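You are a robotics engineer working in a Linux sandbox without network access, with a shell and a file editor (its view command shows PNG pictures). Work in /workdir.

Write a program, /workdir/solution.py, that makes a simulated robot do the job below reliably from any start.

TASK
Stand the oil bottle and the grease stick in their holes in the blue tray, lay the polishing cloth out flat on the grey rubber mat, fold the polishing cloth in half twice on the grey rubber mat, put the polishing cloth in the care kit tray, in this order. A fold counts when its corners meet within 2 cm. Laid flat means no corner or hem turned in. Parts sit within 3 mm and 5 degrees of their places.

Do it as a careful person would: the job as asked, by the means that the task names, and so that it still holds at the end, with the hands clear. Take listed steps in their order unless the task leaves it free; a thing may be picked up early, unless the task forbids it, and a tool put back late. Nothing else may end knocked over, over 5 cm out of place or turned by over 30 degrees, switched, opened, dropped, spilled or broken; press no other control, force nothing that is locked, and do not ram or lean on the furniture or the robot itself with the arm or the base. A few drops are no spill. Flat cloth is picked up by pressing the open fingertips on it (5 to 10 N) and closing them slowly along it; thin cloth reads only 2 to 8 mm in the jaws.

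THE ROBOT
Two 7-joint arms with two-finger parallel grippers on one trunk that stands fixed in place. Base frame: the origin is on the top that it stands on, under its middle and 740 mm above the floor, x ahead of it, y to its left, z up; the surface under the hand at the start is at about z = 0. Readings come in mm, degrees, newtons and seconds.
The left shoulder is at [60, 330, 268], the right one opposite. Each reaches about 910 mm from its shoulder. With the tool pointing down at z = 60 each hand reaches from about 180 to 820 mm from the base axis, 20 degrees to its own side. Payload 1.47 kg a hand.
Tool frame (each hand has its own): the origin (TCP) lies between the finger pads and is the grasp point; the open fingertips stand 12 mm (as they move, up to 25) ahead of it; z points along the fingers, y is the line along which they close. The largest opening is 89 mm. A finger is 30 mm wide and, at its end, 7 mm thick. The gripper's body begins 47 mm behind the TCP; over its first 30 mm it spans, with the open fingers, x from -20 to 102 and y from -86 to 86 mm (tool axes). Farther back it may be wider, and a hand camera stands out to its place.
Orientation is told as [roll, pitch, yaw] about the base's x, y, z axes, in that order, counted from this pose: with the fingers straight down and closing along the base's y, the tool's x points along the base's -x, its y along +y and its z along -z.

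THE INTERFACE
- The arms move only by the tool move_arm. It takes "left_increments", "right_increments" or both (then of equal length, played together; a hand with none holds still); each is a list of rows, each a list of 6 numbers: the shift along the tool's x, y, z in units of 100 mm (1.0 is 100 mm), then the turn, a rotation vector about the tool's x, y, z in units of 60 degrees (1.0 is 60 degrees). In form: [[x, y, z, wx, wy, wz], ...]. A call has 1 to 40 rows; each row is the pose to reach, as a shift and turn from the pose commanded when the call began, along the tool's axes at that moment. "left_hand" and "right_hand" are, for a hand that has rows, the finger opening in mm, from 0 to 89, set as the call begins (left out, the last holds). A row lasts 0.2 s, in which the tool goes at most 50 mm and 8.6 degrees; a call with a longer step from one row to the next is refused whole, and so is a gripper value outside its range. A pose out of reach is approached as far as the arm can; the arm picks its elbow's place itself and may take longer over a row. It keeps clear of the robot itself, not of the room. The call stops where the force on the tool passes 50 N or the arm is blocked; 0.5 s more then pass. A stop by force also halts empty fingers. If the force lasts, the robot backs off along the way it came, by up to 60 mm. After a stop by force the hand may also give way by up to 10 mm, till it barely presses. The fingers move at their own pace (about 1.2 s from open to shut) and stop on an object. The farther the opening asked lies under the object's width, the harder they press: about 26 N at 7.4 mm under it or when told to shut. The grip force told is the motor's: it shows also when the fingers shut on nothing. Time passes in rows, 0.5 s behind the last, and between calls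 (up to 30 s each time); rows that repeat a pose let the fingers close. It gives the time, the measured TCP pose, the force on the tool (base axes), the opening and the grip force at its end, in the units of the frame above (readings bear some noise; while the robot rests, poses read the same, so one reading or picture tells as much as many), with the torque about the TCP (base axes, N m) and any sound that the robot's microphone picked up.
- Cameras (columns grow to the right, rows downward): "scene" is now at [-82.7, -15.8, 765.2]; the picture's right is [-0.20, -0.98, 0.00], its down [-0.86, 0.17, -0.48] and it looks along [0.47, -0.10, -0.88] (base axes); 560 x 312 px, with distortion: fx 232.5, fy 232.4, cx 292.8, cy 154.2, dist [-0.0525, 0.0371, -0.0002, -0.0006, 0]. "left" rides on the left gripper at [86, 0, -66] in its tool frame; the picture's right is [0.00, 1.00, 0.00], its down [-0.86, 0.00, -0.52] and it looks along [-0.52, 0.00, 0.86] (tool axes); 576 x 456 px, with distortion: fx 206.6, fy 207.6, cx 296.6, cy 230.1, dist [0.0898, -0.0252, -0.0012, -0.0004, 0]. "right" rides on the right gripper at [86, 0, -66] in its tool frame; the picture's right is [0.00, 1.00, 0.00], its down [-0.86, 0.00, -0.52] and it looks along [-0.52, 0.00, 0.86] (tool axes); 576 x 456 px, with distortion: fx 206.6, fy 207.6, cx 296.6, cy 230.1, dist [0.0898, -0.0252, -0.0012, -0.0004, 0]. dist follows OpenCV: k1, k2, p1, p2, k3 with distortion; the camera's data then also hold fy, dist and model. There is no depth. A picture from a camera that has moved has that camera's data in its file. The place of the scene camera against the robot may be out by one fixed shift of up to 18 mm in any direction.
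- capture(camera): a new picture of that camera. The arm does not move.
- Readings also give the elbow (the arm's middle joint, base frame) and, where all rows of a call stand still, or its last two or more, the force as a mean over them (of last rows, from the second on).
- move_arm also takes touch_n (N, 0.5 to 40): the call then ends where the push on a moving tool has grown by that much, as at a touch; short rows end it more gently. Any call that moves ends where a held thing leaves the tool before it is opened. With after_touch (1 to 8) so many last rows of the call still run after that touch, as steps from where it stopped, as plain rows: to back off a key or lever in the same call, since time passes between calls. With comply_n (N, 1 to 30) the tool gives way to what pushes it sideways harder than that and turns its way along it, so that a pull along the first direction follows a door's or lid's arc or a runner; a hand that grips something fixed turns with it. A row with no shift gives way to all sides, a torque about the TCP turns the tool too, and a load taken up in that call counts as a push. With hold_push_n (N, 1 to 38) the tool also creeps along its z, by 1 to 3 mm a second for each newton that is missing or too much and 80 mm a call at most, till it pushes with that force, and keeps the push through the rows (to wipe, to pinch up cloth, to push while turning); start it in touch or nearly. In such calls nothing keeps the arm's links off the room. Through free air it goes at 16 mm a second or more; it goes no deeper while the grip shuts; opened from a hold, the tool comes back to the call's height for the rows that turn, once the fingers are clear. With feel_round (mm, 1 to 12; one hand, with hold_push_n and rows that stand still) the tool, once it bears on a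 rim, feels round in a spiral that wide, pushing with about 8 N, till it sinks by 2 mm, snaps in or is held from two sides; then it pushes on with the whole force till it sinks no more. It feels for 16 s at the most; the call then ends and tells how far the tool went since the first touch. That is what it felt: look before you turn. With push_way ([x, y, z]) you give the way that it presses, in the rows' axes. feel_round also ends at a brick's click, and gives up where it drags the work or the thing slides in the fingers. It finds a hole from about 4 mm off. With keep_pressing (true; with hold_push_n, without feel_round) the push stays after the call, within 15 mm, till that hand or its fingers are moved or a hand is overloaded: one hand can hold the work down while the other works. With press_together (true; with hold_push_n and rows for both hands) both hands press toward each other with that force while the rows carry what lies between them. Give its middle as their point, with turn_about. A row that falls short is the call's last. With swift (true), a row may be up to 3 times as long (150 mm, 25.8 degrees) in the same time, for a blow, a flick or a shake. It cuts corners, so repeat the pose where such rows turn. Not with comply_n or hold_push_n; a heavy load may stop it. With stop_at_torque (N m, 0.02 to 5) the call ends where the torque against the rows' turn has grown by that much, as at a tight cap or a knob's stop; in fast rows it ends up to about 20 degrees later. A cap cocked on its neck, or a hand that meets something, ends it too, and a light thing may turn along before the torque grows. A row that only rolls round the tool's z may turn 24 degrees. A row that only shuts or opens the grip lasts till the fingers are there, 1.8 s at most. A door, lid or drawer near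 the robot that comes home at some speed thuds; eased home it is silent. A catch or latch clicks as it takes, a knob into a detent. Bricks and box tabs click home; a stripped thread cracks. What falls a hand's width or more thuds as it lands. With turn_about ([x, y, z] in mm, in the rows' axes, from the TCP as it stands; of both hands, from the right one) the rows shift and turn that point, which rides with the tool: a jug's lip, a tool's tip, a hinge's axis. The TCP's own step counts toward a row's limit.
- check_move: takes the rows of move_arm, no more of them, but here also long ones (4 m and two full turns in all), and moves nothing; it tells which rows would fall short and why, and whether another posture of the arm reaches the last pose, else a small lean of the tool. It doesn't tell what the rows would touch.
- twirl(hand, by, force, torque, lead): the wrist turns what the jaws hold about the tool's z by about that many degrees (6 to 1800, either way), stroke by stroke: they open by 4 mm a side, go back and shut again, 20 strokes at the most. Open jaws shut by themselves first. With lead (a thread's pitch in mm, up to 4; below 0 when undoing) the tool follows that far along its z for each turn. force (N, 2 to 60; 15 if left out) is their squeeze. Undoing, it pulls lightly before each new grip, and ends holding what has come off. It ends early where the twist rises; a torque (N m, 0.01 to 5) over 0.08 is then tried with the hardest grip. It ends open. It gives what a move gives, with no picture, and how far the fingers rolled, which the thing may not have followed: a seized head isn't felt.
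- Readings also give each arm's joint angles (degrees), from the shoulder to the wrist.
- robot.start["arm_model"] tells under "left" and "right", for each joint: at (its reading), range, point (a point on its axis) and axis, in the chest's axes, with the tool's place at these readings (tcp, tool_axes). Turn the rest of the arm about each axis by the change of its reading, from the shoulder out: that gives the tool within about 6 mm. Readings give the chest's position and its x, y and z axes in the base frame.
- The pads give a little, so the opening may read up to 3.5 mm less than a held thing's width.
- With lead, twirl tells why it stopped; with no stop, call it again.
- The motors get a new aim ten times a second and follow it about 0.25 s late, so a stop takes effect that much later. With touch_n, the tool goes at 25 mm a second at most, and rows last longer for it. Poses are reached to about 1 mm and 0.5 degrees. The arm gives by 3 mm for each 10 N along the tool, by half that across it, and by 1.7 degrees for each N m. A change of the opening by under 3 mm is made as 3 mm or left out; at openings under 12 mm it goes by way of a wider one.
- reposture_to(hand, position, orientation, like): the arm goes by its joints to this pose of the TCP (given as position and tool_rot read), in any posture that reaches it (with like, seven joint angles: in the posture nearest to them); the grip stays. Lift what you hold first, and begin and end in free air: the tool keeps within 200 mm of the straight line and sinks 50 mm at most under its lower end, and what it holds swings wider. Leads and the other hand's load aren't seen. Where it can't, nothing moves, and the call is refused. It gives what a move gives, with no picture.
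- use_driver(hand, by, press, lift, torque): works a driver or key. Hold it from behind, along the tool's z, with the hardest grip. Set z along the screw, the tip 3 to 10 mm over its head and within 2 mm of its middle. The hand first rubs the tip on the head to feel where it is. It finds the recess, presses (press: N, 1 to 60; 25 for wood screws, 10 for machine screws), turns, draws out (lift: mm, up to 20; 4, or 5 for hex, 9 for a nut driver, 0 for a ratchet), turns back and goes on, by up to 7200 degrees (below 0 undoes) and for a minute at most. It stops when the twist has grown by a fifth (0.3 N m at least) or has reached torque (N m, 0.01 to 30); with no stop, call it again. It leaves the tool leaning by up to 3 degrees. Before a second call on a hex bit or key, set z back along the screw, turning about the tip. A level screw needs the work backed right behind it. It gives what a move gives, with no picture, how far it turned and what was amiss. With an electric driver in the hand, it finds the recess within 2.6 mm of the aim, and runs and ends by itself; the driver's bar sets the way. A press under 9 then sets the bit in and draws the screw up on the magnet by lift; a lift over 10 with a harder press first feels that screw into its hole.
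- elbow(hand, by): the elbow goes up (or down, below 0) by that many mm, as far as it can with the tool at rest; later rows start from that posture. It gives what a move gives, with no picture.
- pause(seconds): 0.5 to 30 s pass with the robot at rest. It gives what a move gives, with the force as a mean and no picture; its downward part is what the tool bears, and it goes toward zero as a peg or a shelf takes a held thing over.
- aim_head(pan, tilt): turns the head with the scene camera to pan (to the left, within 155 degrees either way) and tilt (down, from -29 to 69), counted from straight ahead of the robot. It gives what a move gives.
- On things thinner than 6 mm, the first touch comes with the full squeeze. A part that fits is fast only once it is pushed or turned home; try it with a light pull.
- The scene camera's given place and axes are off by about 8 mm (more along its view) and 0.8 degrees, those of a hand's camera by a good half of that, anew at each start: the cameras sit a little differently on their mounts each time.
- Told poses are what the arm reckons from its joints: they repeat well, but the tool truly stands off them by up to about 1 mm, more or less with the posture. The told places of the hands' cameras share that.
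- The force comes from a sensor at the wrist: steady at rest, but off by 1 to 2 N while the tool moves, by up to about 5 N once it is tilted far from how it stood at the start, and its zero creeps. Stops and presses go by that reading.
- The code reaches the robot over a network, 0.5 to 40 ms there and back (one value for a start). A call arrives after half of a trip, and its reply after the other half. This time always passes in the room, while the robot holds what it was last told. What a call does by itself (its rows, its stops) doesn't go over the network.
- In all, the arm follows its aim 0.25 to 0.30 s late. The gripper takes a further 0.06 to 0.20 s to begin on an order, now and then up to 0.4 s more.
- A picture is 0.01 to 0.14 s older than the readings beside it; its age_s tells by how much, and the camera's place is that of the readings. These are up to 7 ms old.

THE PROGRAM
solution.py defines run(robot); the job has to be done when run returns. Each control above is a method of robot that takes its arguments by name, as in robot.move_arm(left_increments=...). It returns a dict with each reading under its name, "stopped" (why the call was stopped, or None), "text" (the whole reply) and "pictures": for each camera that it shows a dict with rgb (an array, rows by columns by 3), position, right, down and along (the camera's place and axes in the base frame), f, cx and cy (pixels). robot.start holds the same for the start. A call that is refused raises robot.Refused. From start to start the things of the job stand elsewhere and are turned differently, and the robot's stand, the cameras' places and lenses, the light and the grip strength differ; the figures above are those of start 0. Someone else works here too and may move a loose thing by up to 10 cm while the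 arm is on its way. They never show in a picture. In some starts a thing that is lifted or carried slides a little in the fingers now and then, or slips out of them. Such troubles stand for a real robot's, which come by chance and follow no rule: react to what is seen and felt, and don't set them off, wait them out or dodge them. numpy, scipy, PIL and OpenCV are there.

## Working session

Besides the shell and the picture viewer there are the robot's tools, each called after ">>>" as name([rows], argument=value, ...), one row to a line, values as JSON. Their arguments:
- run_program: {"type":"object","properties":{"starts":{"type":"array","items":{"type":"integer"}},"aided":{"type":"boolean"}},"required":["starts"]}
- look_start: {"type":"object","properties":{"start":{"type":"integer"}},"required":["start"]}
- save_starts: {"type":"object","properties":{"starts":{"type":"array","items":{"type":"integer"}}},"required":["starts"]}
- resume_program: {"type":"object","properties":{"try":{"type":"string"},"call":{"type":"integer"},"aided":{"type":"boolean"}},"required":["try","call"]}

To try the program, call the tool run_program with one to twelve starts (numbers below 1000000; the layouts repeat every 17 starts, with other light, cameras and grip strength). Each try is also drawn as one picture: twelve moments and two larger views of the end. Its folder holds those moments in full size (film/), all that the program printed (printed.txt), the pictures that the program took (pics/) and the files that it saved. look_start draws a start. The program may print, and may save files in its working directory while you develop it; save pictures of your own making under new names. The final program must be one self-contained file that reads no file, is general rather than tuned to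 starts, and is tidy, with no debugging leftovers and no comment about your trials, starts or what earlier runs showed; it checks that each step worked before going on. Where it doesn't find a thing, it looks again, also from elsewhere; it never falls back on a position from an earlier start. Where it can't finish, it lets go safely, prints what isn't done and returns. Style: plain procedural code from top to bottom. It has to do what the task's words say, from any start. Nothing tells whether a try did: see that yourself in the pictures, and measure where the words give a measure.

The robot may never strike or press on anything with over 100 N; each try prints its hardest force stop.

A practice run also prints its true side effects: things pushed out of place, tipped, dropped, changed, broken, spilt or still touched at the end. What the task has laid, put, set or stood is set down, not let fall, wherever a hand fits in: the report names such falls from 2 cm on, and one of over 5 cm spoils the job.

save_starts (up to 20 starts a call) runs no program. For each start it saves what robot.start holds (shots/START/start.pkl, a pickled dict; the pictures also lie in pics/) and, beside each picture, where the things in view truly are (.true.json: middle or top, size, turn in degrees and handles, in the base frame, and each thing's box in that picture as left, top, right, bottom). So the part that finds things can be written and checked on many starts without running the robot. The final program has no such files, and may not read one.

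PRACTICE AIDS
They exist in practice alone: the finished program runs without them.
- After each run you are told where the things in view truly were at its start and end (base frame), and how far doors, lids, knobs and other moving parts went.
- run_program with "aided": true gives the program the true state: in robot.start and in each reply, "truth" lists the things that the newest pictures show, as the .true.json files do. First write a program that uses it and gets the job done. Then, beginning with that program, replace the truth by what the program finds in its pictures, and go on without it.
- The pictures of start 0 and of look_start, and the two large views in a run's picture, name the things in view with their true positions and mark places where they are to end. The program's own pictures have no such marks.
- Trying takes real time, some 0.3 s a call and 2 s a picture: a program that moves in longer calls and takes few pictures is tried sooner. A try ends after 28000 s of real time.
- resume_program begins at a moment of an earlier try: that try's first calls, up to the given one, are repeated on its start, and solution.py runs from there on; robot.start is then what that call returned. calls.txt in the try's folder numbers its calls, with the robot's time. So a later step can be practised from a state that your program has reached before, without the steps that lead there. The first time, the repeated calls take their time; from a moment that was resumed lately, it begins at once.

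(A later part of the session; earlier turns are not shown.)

```bash
cd /workdir; ls; wc -l src/*.py
```

```text
__pycache__
dev
old
pics
runs
shots
solution.py
src
start0
tmp
  388 src/p0_head.py
  499 src/p1_sight.py
  190 src/p2_parts.py
  422 src/p3_cloth.py
  234 src/p4_fold.py
   43 src/p5_run.py
 1776 total
```

```bash
cd /workdir; cat src/p0_head.py src/p1_sight.py
```

```text
"""Stow the oil bottle and the grease stick, then flatten, fold and stow the polishing cloth.

Lengths are in mm and angles in degrees, in the robot's base frame. A step that
finds it has not worked raises RuntimeError; its caller lets go, looks again and
starts over from what it sees.
"""
import itertools

import cv2
import numpy as np
from scipy.ndimage import gaussian_filter1d, map_coordinates, maximum_filter1d
from scipy.optimize import least_squares, minimize
from scipy.spatial.transform import Rotation

HANDS = ("left", "right")
OTHER = {"left": "right", "right": "left"}
SIDE = {"left": 1, "right": -1}
UP = np.array([0.0, 0.0, 1.0])
TOOL_DOWN = np.diag([-1.0, 1.0, -1.0])
TIP = 25.0                      # shut fingertips ahead of the TCP
CLEAR = 150.0                   # TCP height that clears everything on the table
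HOVER = 82.0                    # how far above its grasp a hand clears a part
LOW, OVER_TRAY = 14.0, 46.0     # a carried part's foot above the table, and above the tray
APART = 225.0                   # hands this far apart cannot meet, however they are turned
EASY_POSTURE = (-25, -10, 0, 115, 0, 75)
GRIPPER = np.array([(x, y, z) for x in (-15, 15) for half, z in ((35, 22), (45, -10), (70, -47)) for y in (-half, half)]
                   + [(x, y, -47) for x in (45, 75, 102) for y in (-30, 0, 30)])

MAT_SIZE, MAT_Z = (410.0, 370.0), 3.0
TRAY_SIZE, TRAY_Z, TRAY_FLOOR = (234.0, 294.0), 30.0, 4.0
STRIP_Z, HOLE_FLOOR, STRIP_OFFSET, HOLE_OFFSET, BAY_OFFSET = 27.0, 6.0, 115.0, 68.5, 30.0
BAY, CLOTH = 224.0, 330.0

LAYER = 1.3
PUSH = 9                        # N, of the fingertips on cloth

# Stances of the fingers at an edge of the cloth: how far inside it the inner one stands, and their gap.
# On the folded cloth it first draws the top layer back, as the bottom layer will lag when it is dragged.
PINCH = [(42, gap) for gap in (54, 38, 25, 14, 0)]
PINCH_FOLDED = [(36, 54), (44, 54), (44, 38), (44, 25), (44, 14), (44, 0)]
SMOOTH = [(64, gap) for gap in (40, 52, 64, 74)]
SMOOTH_LONG = [(72, gap) for gap in (20, 33, 46, 59, 72, 84)]
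RIDGE_GAPS = (46, 35, 24, 12, 0)

# Ways of the fingertips, as distance toward the cloth's body and height above the mat.
# They end a little above it, where a pinched edge has room to spring open.
DRAG = [(430, 440), (380, 330), (30, 50), (0, 30)]
TRAIL = [(310, 310), (280, 270), (20, 42), (0, 26)]
LAYS = [[(lead, 322), (lead - 50, 283), (20, 50), (0, 24)] for lead in (370, 342, 300)]
FOLD_LAY = [(235, 175), (190, 150), (150, 118), (45, 45), (0, 24)]
INTO_BAY = [(215, 56), (150, 56), (70, 46), (20, 32), (0, 22)]

# By the layers that a fold takes: the half turns that the hands may have, and the rolls with which they may lay it down.
FLIPS = {1: (0, 180), 2: (0,)}
ROLLS = {1: (0,), 2: (28, 20, 12)}

# Outlines are rings (height from, radius from, height to, radius to, colour). The
# first of the colours is the one to search for, and lies about the key height.
PARTS = {
    "oil bottle": {
        "width": 32, "height": 94, "hole": 17.4, "colours": ("red", "yellow", "white"), "key height": 75,
        "outline": [(0, 15.8, 26.5, 15.8, "white"), (26.5, 15.8, 52, 15.8, "yellow"), (52, 15.8, 57, 15, "white"),
                    (57, 15, 65.5, 9, "white"), (65.5, 8.5, 76.7, 8.5, "red"), (76.7, 3.4, 94, 1.6, "red")]},
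    "grease stick": {
        "width": 22, "height": 64, "hole": 12.2, "colours": ("sky", "black"), "key height": 24,
        "outline": [(1.5, 10, 52.4, 10.3, "sky"), (52.4, 10.6, 64, 10.6, "black")]},
}

G = {}                          # the robot, its last reading and what has been found


# ---------------------------------------------------------------- geometry

def way(angle):
    return np.array([np.cos(np.radians(angle)), np.sin(np.radians(angle))])


def bearing(v):
    return np.degrees(np.arctan2(v[1], v[0]))


def wrap(angle):
    return (angle + 180) % 360 - 180


def length(v):
    return np.linalg.norm(v, axis=-1)


def unit(v):
    return v / np.maximum(length(v), 1e-9)[..., None]


def at(xy, z):
    xy = np.asarray(xy, float)[..., :2]
    return np.concatenate([xy, np.broadcast_to(z, xy.shape[:-1])[..., None]], -1)


def local(points, middle, angle):
    """Points of the table in the axes of something that lies at middle, turned by angle."""
    return (np.asarray(points)[..., :2] - middle) @ np.c_[way(angle), way(angle + 90)]


def beyond_mat(points):
    """How far points lie outside the mat; below zero inside it."""
    return (np.abs(local(points, *G["mat"])) - np.divide(MAT_SIZE, 2)).max(-1)


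def beyond_tray(points):
    return (np.abs(local(points, *G["tray"])) - np.divide(TRAY_SIZE[::-1], 2)).max(-1)


def turn(vector):
    return Rotation.from_rotvec(np.radians(vector)).as_matrix()


def leaning(direction, angle):
    """The turn that swings downward fingers toward a level direction."""
    return turn(angle * np.array([direction[1], -direction[0], 0.0]))


def tool(yaw):
    return turn(yaw * UP) @ TOOL_DOWN


# ---------------------------------------------------------------- reach

def azimuth(hand, p):
    return bearing(p[:2] - G["shoulder"][hand][:2])


def wrist_turn(hand, p, yaw):
    """Where the last joint stands in its travel, 0 to 360; it cannot pass those ends."""
    return SIDE[hand] * (yaw - azimuth(hand, p)) % 360


def overreach(hand, p, R, margin=0):
    """By how much the wrist would be too far from the shoulder or too near to it."""
    out = p - G["shoulder"][hand]
    wrist = out - 247 * R[:, 2] - 76 * unit(out - (out @ R[:, 2]) * R[:, 2])
    return max(length(wrist) - 635 + margin, 168 + margin - wrist[:2] @ unit(out[:2]), 0)


def lean_needed(hand, tip):
    """The least lean, outward or (below zero) inward, with which the fingertips reach tip."""
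    out = tip - G["shoulder"][hand]
    angles = np.array(sorted(np.arange(-46, 47, 2.0), key=abs))
    s, c = np.sin(np.radians(angles)), np.cos(np.radians(angles))
    radius = length(out[:2]) - (247 + TIP) * s - 76 * c
    height = out[2] + (247 + TIP) * c - 76 * s
    miss = np.maximum(np.maximum(np.hypot(radius, height) - 622, 172 - radius), 0)
    return angles[np.argmin(miss)], miss.min()


def tip_pose(hand, tip, yaw):
    """The pose with the fingertips at tip, upright where the arm allows."""
    R = leaning(way(azimuth(hand, tip)), lean_needed(hand, tip)[0]) @ tool(yaw)
    return tip - TIP * R[:, 2], R


def nearness(hand, tip):
    """By how much the fingertips are too near the robot's own body or the stowed parts."""
    cost = max(150 - length(tip[:2] - G["shoulder"][hand][:2]), 0) * (tip[2] < 200)
    cost += max(260 - length(tip[:2] - G["shoulder"][OTHER[hand]][:2]), 0)
    cost += max(170 - length(tip[:2]), 0)
    return cost + sum(max(120 - length(tip[:2] - place), 0) for place in G["stowed"].values()) * (tip[2] < 110) / 2


def strain(hand, tip):
    """How awkward a place is for a hand: its lean, and its nearness to what it must not touch."""
    lean, miss = lean_needed(hand, tip)
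    return abs(lean) + 3 * miss + nearness(hand, tip)


def yaw_cost(hand, tips, yaws):
    """How badly a run of poses suits the last joint, or swings the camera into something."""
    angles = np.unwrap([wrist_turn(hand, p, yaw) for p, yaw in zip(tips, yaws)], period=360)
    cost = 10 * max(14 - angles.min(), angles.max() - 346, 0) + np.abs(angles - 170).max() / 40
    for tip, yaw in zip(tips, yaws):
        camera = tip[:2] - 95 * way(yaw)
        cost += max(110 - length(camera), 0)
        cost += sum(max(130 - length(camera - G["shoulder"][h][:2]), 0) for h in HANDS)
        cost += sum(max(85 - length(camera - place), 0) for place in G["stowed"].values()) * (tip[2] < 70)
        if OTHER[hand] in G["holding"]:
            cost += max(170 - length(camera - pose_of(OTHER[hand])[0][:2]), 0)
    return cost


def best_yaw(hand, tips, yaws):
    """The fingers look alike after half a turn: give the first yaw in its better version."""
    return yaws[0] + min((0, 180), key=lambda k: yaw_cost(hand, tips, np.add(yaws, k)))


# ---------------------------------------------------------------- motion

def reading(hand, name):
    return G["reading"][hand + "_" + name]


def pose_of(hand):
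    R = Rotation.from_euler("xyz", reading(hand, "tool_rot"), degrees=True).as_matrix()
    return np.array(reading(hand, "position"), float), R @ TOOL_DOWN


def shifted(hand, by):
    p, R = pose_of(hand)
    return p + by, R


def yaw_and_lean(hand, p, R):
    axis = np.cross(-UP, R[:, 2])
    lean = unit(axis) * np.degrees(np.arctan2(length(axis), -R[2, 2]))
    turned = wrist_turn(hand, p, bearing(-(turn(lean).T @ R)[:, 0]))
    if np.allclose(p, pose_of(hand)[0]) and np.allclose(R, pose_of(hand)[1]):
        joint = reading(hand, "joint angles")[6] + 180
        turned = joint + wrap(turned - joint)
    return azimuth(hand, p) + SIDE[hand] * turned, lean


def between(hand, start, end, count, arc):
    """Poses from start to end, straight or in an arc about the shoulder, within the last joint's travel."""
    (p0, _), (p1, _) = start, end
    (yaw0, lean0), (yaw1, lean1) = yaw_and_lean(hand, *start), yaw_and_lean(hand, *end)
    centre = G["shoulder"][hand][:2]
    poses = []
    for t in np.arange(1, count + 1) / count:
        p = p0 + t * (p1 - p0)
        if arc:
            radius = (1 - t) * length(p0[:2] - centre) + t * length(p1[:2] - centre)
            p = at(centre + radius * way((1 - t) * azimuth(hand, p0) + t * azimuth(hand, p1)), p[2])
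        poses.append((p, turn(lean0 + t * (lean1 - lean0)) @ tool(yaw0 + t * (yaw1 - yaw0))))
    return poses


def increment(start, end):
    (p0, R0), (p1, R1) = start, end
    return np.r_[R0.T @ (p1 - p0) / 100, np.degrees(Rotation.from_matrix(R0.T @ R1).as_rotvec()) / 60]


def rows_needed(hand, start, end, step, arc):
    poses = [start] + between(hand, start, end, 12, arc)
    steps = np.array([increment(a, b) for a, b in zip(poses, poses[1:])])
    return max(1, int(np.ceil(12 * max(100 * length(steps[:, :3]).max() / step, 60 * length(steps[:, 3:]).max() / 8))))


def play(paths, grip=None, starts=None, **options):
    """Run one call's worth of poses for each hand, counted from its start or else from where it is."""
    for hand, poses in paths.items():
        options[hand + "_increments"] = [increment(starts[hand] if starts else pose_of(hand), pose).tolist() for pose in poses]
        if grip is not None:
            options[hand + "_hand"] = float(grip)
    try:
        G["reading"] = G["robot"].move_arm(**options)
    except G["robot"].Refused as refusal:
        raise RuntimeError("a move was refused: %s" % refusal)
    return G["reading"]["stopped"]


def move(goals, step=45, grip=None, rest=0, arc=False, exact=True, **options):
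    """Take the hands, in step, through their lists of poses. True if a touch ended the move."""
    goals = {hand: list(poses) for hand, poses in goals.items()}
    for _ in range(12):
        paths, stage = {hand: [] for hand in goals}, []
        starts = {hand: pose_of(hand) for hand in goals}
        for k, ends in enumerate(zip(*goals.values())):
            ends = dict(zip(goals, ends))
            count = max(rows_needed(hand, starts[hand], ends[hand], step, arc) for hand in goals)
            for hand in goals:
                paths[hand] += between(hand, starts[hand], ends[hand], count, arc)
            starts = ends
            stage += [k] * count
        paths = {hand: (poses + poses[-1:] * rest)[:40] for hand, poses in paths.items()}
        stopped = play(paths, grip, **options)
        grip, done = None, 40
        if stopped and "left the tool" in stopped:
            # Cloth that settles in the jaws is told in the same words as a loss.
            check_hold()
            done = int(stopped.split("row ")[1].split()[0]) - 1
        elif stopped and "touch_n" in options:
            return True
        elif stopped:
            raise RuntimeError("the arm was stopped: " + stopped)
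        elif exact:
            for hand, poses in paths.items():
                miss = increment(pose_of(hand), poses[-1])
                if 100 * length(miss[:3]) > 12 or 60 * length(miss[3:]) > 6:
                    raise RuntimeError("the %s hand fell short of its aim" % hand)
        if done >= len(stage):
            check_hold()
            return False
        goals = {hand: poses[stage[done]:] for hand, poses in goals.items()}
    raise RuntimeError("a move kept being stopped")


def in_reach(goals):
    """Whether the hands can go through their lists of poses, in step, from where they are."""
    rows = {}
    for hand, poses in goals.items():
        legs = [between(hand, *leg, 3, k == 0) for k, leg in enumerate(itertools.pairwise([pose_of(hand), *poses]))]
        rows[hand + "_increments"] = [increment(pose_of(hand), pose).tolist() for leg in legs for pose in leg]
    try:
        return "short" not in G["robot"].check_move(**rows)["text"]
    except G["robot"].Refused:
        return False


def check_hold():
    for hand, least in G["holding"].items():
        if reading(hand, "finger_gap") < least:
            raise RuntimeError("the %s hand lost its hold" % hand)


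def stay(hands, rows=1, grip=None, **options):
    return play({hand: [pose_of(hand)] * rows for hand in hands}, grip, **options)


def release(hands, gap):
    for hand in hands:
        G["holding"].pop(hand, None)
    stay(hands, 3, gap)


def parked(hand):
    """Off to the hand's own side, with its wrist turned much as it is."""
    angle = SIDE[hand] * 25
    turned = np.clip(reading(hand, "joint angles")[6] + 180, 60, 300)
    return at(G["shoulder"][hand][:2] + 380 * way(angle), 300), tool(angle + SIDE[hand] * turned)


def untwist(hand):
    """Park an arm anew whose shoulder has wound up toward the end of its travel."""
    joints = reading(hand, "joint angles")
    if abs(joints[0]) > 125 or abs(joints[2]) > 100:
        p, R = pose_of(hand)
        move({hand: [(at(p, max(p[2], 230)), R)]}, exact=False)
        p, R = parked(hand)
        try:
            G["reading"] = G["robot"].reposture_to(hand=hand, position=p.tolist(), orientation=[0, 0, float(bearing(-R[:, 0]))],
                                                   like=[*EASY_POSTURE, joints[6]])
        except G["robot"].Refused as refusal:
            print("The %s arm stays as it is: %s" % (hand, refusal))


def travel(goals, **options):
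    """Take empty hands to their poses over everything on the table; an idle hand makes room."""
    empty = [hand for hand in HANDS if hand not in G["holding"]]
    for hand in empty:
        if hand not in goals or length(goals[hand][0] - pose_of(hand)[0]) > 100:
            untwist(hand)
    travel_together({hand: parked(hand) for hand in empty if hand not in goals and length(pose_of(hand)[0] - parked(hand)[0]) > 30},
                    grip=89, exact=False)
    travel_together(goals, **options)


def travel_together(goals, **options):
    routes = {}
    for hand, (p1, R1) in goals.items():
        p0, R0 = pose_of(hand)
< truncated lines 359-595 >
...cene"][:3] += first["told_axes"].T @ at(middle - first_middle, 0)
        pictures.append(first)
    fit_mat(pictures, middle, angle)


# ---------------------------------------------------------------- the tray

def fit_hole(picture, near, radius, reach):
    """The best round rim of this radius near a place, dark inside: its contrast and its middle."""
    spokes = way(np.arange(0, 360, 7.5)).T
    for half, cell in ((reach, 1.5), (1.5, 0.25)):
        middles = grid(near, half, cell).reshape(-1, 1, 2)
        inner, outer = (colour(picture, "light", at(middles + r * spokes, STRIP_Z)) for r in (radius - 1.2, radius + 2))
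        contrast = np.sqrt(np.clip((outer - inner) / (outer + 5), 0, 0.6)).mean(1)
        contrast *= colour(picture, "black", at(middles + (radius + 3) * spokes, STRIP_Z)).mean(1) > 0.6
        near = middles[contrast.argmax(), 0]
    return contrast.max(), near


def fit_tray(picture, near):
    """The tray's middle and the direction from its hole strip to its bay, or None."""
    bands = [("blue", -5, 0), ("green", 4, 14)]
    _, middle, angle = best_rectangle(picture, near, 330, TRAY_Z, TRAY_SIZE, bands, 4, range(0, 180, 3))
    score, middle, angle = best_rectangle(picture, middle, 210, TRAY_Z, TRAY_SIZE, bands, 1.5, angle + np.arange(-3, 3.1))
    strip = grid((0, 0), 20, 5).reshape(-1, 2) * (1, 5)
    ends = [at(middle - (STRIP_OFFSET + strip[:, :1]) * way(a) + strip[:, 1:] * way(a + 90), STRIP_Z)
            for a in (angle + 90, angle - 90)]
    dark = [colour(picture, "black", end).mean() for end in ends]
    return (middle, angle + (90, -90)[np.argmax(dark)]) if score > 0.5 and max(dark) > 0.25 else None


def tell_holes(picture, middle, angle):
    """Which end of the strip has which part's hole, told by their sizes, or None."""
    def contrasts(ends):
        return [fit_hole(picture, middle - STRIP_OFFSET * way(angle) + end * HOLE_OFFSET * way(angle + 90),
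                         part["hole"], 9)[0] for end, part in zip(ends, PARTS.values())]
    ends = max(((1, -1), (-1, 1)), key=lambda ends: sum(contrasts(ends)))
    return dict(zip(PARTS, ends)) if min(contrasts(ends)) > 0.3 else None


def find_tray():
    bands = [("blue", -400, -5), ("green", 8, 25)]
    for picture in search_pictures(["left"], G["tray"] and G["tray"][0]):
        score, near, _ = best_rectangle(picture, G["shoulder"]["left"][:2] + (250, 0), 620, TRAY_Z / 2, TRAY_SIZE,
                                        bands, 6, range(0, 180, 6))
        if score > 0.45:
            if picture["camera"] == "scene" or length(picture["place"][:2] - near) > 200:
                picture = look_down("left", near, 280)
            tray = fit_tray(picture, near)
            G["hole end"] = G["hole end"] or tray and tell_holes(picture, *tray)
            if tray and G["hole end"]:
                G["tray"], G["tray picture"] = tray, picture
                G["stowed"] = {name: hole_of(name) for name in G["stowed"]}
                return
    raise RuntimeError("the tray was not found")


def hole_of(name):
    middle, angle = G["tray"]
    return middle - STRIP_OFFSET * way(angle) + G["hole end"][name] * HOLE_OFFSET * way(angle + 90)


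# ---------------------------------------------------------------- finding the bottle and the stick

def ground_height(points):
    height = np.where(beyond_mat(points) < 0, MAT_Z, 0.0)
    if G["tray"]:
        on_strip = local(points, *G["tray"])[..., 0] < -STRIP_OFFSET + 30
        height = np.where(beyond_tray(points) < 0, np.where(on_strip, STRIP_Z, TRAY_FLOOR), height)
    return height


def part_match(picture, part, foot, axis, lowest=0):
    """Draw the part over the picture: how well its colours agree, and how much table shows round it."""
    across = unit(np.cross(axis, (0.1, 0.2, 1.0)))
    spokes = way(np.arange(0, 360, 15)).T @ [across, np.cross(axis, across)]
    level = (picture["place"] - foot) @ axis
    rings = sorted((ring for ring in part["outline"] if ring[2] > lowest), key=lambda ring: -abs(ring[0] + ring[2] - 2 * level))
    hulls = project(picture, np.array([np.r_[foot + max(z0, lowest) * axis + r0 * spokes, foot + z1 * axis + r1 * spokes]
                                       for z0, r0, z1, r1, _ in rings])).transpose(1, 2, 0)
    low, high = np.floor(hulls.min((0, 1))).astype(int), np.ceil(hulls.max((0, 1))).astype(int)
    margin = 3 + (high - low).min() // 4
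    if (low < -margin).any() or (high >= np.add(picture["rgb"].shape[:2], margin)).any() or (high - low).max() > 330:
        return 0, 0
    low, high = np.maximum(low - margin, 0), np.minimum(high + margin, picture["rgb"].shape[:2])
    box = np.s_[low[0]:high[0], low[1]:high[1]]
    drawing = np.zeros((*(3 * (high - low)), 3), np.uint8)
    for hull, ring in zip(hulls, rings):
        corners = np.int32(((hull - low)[:, ::-1] * 3 + 1) * 16)
        cv2.fillConvexPoly(drawing, cv2.convexHull(corners), [255 * (c == ring[4]) for c in part["colours"]], shift=4)
    drawing = cv2.GaussianBlur(cv2.resize(drawing, tuple((high - low)[::-1]), interpolation=cv2.INTER_AREA) / 255, (0, 0), 0.7)
    whole = drawing.sum(-1)
    around = (1 - whole) / (1 - whole).sum()
    agreement = []
    for k, name in enumerate(part["colours"]):
        drawn, shown = drawing[..., k], layer(picture, name)[box]
        if name in ("white", "black"):
            # These two count outside the drawing only where the ground has little of them.
            shown = shown * np.maximum(np.minimum(2 * whole, 1), 1 - 4 * (shown * around).sum())
        slack = 0.02 * whole.sum() + 4
        agreement.append((2 * (drawn * shown).sum() + slack) / ((drawn ** 2).sum() + (shown ** 2).sum() + slack))
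    table = np.max([layer(picture, name)[box] for name in ("green", "grey", "blue")], 0)
    return np.prod(agreement) ** (1 / len(agreement)), (table * around).sum()


def part_pose(part, x):
    """A foot and an axis: of a part standing at x, y, or lying there toward a third number's bearing."""
    if len(x) == 2:
        return at(x, ground_height(x)), UP
    axis = at(way(x[2]), 0)
    return at(x[:2], ground_height(x[:2]) + part["width"] / 2) - part["key height"] * axis, axis


def climb(quality, x):
    """The best quality near a first guess, and where it is."""
    simplex = np.vstack([x, x + np.diag([3, 3, 8][:len(x)])])
    result = minimize(lambda x: -quality(x), x, method="Nelder-Mead",
                      options=dict(initial_simplex=simplex, xatol=0.1, fatol=0.01))
    return -result.fun, result.x


def fit_upright(picture, name, foot, lowest=0):
    """An upright part whose foot is at a known height: its quality of match and its place."""
    return climb(lambda x: part_match(picture, PARTS[name], at(x, foot[2]), UP, lowest)[0], foot[:2])


def sightings(picture, name, near=(400, 50), reach=700):
    """What may be the part, standing or lying, best first: each its quality of match, foot and axis."""
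    part = PARTS[name]
    spots = grid(near, reach, 3)
    reachable = (spots[..., 0] > 30) & (np.minimum(*(length(spots - G["shoulder"][hand][:2]) for hand in HANDS)) < 820)
    found = []
    for lying in (False, True):
        height = part["width"] / 2 if lying else part["key height"]
        mask = reachable & (colour(picture, part["colours"][0], at(spots, ground_height(spots) + height)) > 0.5)
        _, _, stats, middles = cv2.connectedComponentsWithStats(np.uint8(mask))
        for middle in middles[(stats[:, 4] > 8) & (stats[:, 4] < 700)]:
            spot = spots[0, 0] + 3 * middle[::-1]
            tries = [np.r_[spot, angle] for angle in range(0, 360, 20)] if lying else [spot]
            x = max(tries, key=lambda x: part_match(picture, part, *part_pose(part, x))[0])
            agreement, table = part_match(picture, part, *part_pose(part, x))
            if agreement > 0.3 and table > 0.3:
                quality, x = climb(lambda x: part_match(picture, part, *part_pose(part, x))[0] - 0.03 * lying, x)
                # The tray's blue floor dulls the match.
                found.append((quality + 0.08 * (ground_height(x[:2]) == TRAY_FLOOR), *part_pose(part, x)))
    return sorted(found, key=lambda sighting: -sighting[0]) + [(0, None, None)]


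def nearer_hand(place):
    return min(HANDS, key=lambda hand: strain(hand, at(place, 100)) + length(place[:2] - G["shoulder"][hand][:2]) / 10)


def find_part(name):
    """A part's foot and axis. What is not seen plainly gets a closer look."""
    looked_at = []
    for picture in search_pictures(("right", "left")):
        for quality, foot, axis in sightings(picture, name)[:3]:
            if 0.45 < quality < 0.88 and all(length(foot - place) > 60 for place in looked_at):
                looked_at.append(foot)
                hand = nearer_hand(foot)
                aside = foot[:2] + 100 * way(azimuth(hand, foot) - SIDE[hand] * 30)
                quality, foot, axis = sightings(look_down(hand, aside, 190, 150), name, foot[:2], 130)[0]
            if quality >= 0.86:
                return foot, axis
    raise RuntimeError("the %s was not found" % name)


# ---------------------------------------------------------------- the cloth's outline

def cloth_outline(picture, near, half, z=MAT_Z + 1, cell=1.0):
    """The edge of the largest yellow patch, anticlockwise, with a point to each mm."""
    ground = grid(near, half, cell)
    yellow = cv2.GaussianBlur(colour(picture, "yellow", at(ground, z)), (0, 0), 0.8) > 0.5
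    contours = cv2.findContours(np.uint8(yellow), cv2.RETR_EXTERNAL, cv2.CHAIN_APPROX_NONE)[0]
    contour = max(contours, key=cv2.contourArea, default=None)
    if contour is None or cv2.contourArea(contour) * cell ** 2 < 4000:
        return None
    points = ground[0, 0] + cell * contour[:, 0, ::-1]
    points = gaussian_filter1d(points[::1 if area(points) > 0 else -1], 1.5, axis=0, mode="wrap")
    run = np.r_[0, np.cumsum(length(np.roll(points, -1, 0) - points))]
    return np.stack([np.interp(np.arange(0, run[-1]), run, np.r_[x, x[0]]) for x in points.T], 1)


def area(outline):
    x, y = outline.T
    return (x @ np.roll(y, -1) - y @ np.roll(x, -1)) / 2


def box_of(outline):
    """The corners, anticlockwise, of the smallest rectangle round an outline."""
    box = cv2.boxPoints(cv2.minAreaRect(np.float32(outline))).astype(float)
    return box[::1 if area(box) > 0 else -1]


def inward_of(outline, reach=12):
    along = unit(np.roll(outline, -reach, 0) - np.roll(outline, reach, 0))
    return along[:, ::-1] * (-1, 1)


def bends(outline):
    """How sharply the outline turns at each point; above zero at a tip."""
    before, after = outline - np.roll(outline, 30, 0), np.roll(outline, -30, 0) - outline
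    return gaussian_filter1d(wrap(bearing(after.T) - bearing(before.T)), 2, mode="wrap")


def tips_of(picture, outline):
    """The outline's tips that are in plain view, in order. A tip's fault is how unlike a flat corner it looks."""
    outside = at(outline - 7 * inward_of(outline, 4), MAT_Z)
    free = sum(colour(picture, name, outside) for name in ("green", "grey"))
    bend = bends(outline)
    tips = []
    for k in np.flatnonzero((bend > 35) & (bend == maximum_filter1d(bend, 41, mode="wrap"))):
        runs = [(k + sign * np.arange(10, 60)) % len(outline) for sign in (1, -1)]
        if min(free[run].mean() for run in runs) > 0.5:
            (_, along_a), (_, along_b) = lines = [line_through(outline[run]) for run in runs]
            blunt = length(meeting(*lines) - outline[k])
            tips.append({"index": k, "place": meeting(*lines) if blunt < 15 else outline[k], "inward": unit(along_a + along_b),
                         "fault": blunt + 2 * max(waviness(outline[run]) for run in runs) + 20 * abs(along_a @ along_b)})
    return tips


def line_through(points):
    along = np.linalg.svd(points - points.mean(0), full_matrices=False)[2][0]
    return points.mean(0), along * np.sign(along @ (points[-1] - points[0]))


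def meeting(first, second):
    (a, along_a), (b, along_b) = first, second
    return a + np.linalg.lstsq(np.c_[along_a, -along_b], b - a, rcond=None)[0][0] * along_a


def waviness(points):
    middle, along = line_through(points)
    return np.abs(local(points, middle, bearing(along))[:, 1]).max()


def sides_of(corners):
    return length(np.roll(corners, -1, 0) - corners)


def corners_of(outline):
    """Where the four straight sides of an outline meet, whatever its own corners do; None if it has no such sides."""
    box = box_of(outline)
    if area(outline) < 0.85 * area(box):
        return None
    runs = []
    for a, b in zip(box, np.roll(box, -1, 0)):
        along, depth = local(outline, a, bearing(b - a)).T
        runs.append(outline[(np.abs(along / length(b - a) - 0.5) < 0.36) & (depth < 50)])
    if min(map(len, runs)) < 50 or max(map(waviness, runs)) > 9:
        return None
    return np.array([meeting(line_through(runs[k - 1]), line_through(runs[k])) for k in range(4)])


def corner_seen(picture, corner, inward):
    """Where the hems at a corner would meet, and by how much the cloth differs from a flat corner there."""
    outline, axes = cloth_outline(picture, corner, 140), bearing(inward) - 45
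    points = local(np.empty((0, 2)) if outline is None else outline, corner, axes)
    hems = [points[(np.abs(points[:, 1 - k] - 58) < 16) & (np.abs(points[:, k]) < 22), k] for k in (0, 1)]
    if min(map(len, hems)) < 20:
        raise RuntimeError("the cloth is no longer where it was")
    offset = np.array([np.median(hem) for hem in hems])
    near = points[length(points - offset) < 70] - offset
    fault = max(length(near[near.sum(1).argmin()]), np.abs(near[near.max(1) < 42].min(1)).max(initial=0))
    return corner + offset @ [way(axes), way(axes + 90)], fault


def tip_near(picture, guess, inward, reach):
    """The cloth's tip nearest to a guess that points much the same way, or None."""
    outline = cloth_outline(picture, guess, reach + 110)
    tips = [] if outline is None else tips_of(picture, outline)
    places = [tip["place"] for tip in tips if length(tip["place"] - guess) < reach and tip["inward"] @ inward > 0.4]
    return min(places, key=lambda place: length(place - guess), default=None)


def look_at_cloth(hand, near, height=320):
    picture = look_down(hand, near, height)
    return picture, cloth_outline(picture, near, 420)


def find_cloth():
    """A picture from above the cloth's middle, and its outline there."""
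    rough = (cloth_outline(picture, (380, 50), 650, 10, 3) for picture in search_pictures(HANDS))
    for near in itertools.chain([G["cloth"]], (None if o is None else box_of(o).mean(0) for o in rough)):
        for _ in range(0 if near is None else 3):
            picture, outline = look_at_cloth(nearer_hand(near), near)
            if outline is None:
                break
            G["cloth"] = box_of(outline).mean(0)
            if length(G["cloth"] - near) < 40:
                return picture, outline
            near = G["cloth"]
    raise RuntimeError("the cloth was not found")
```

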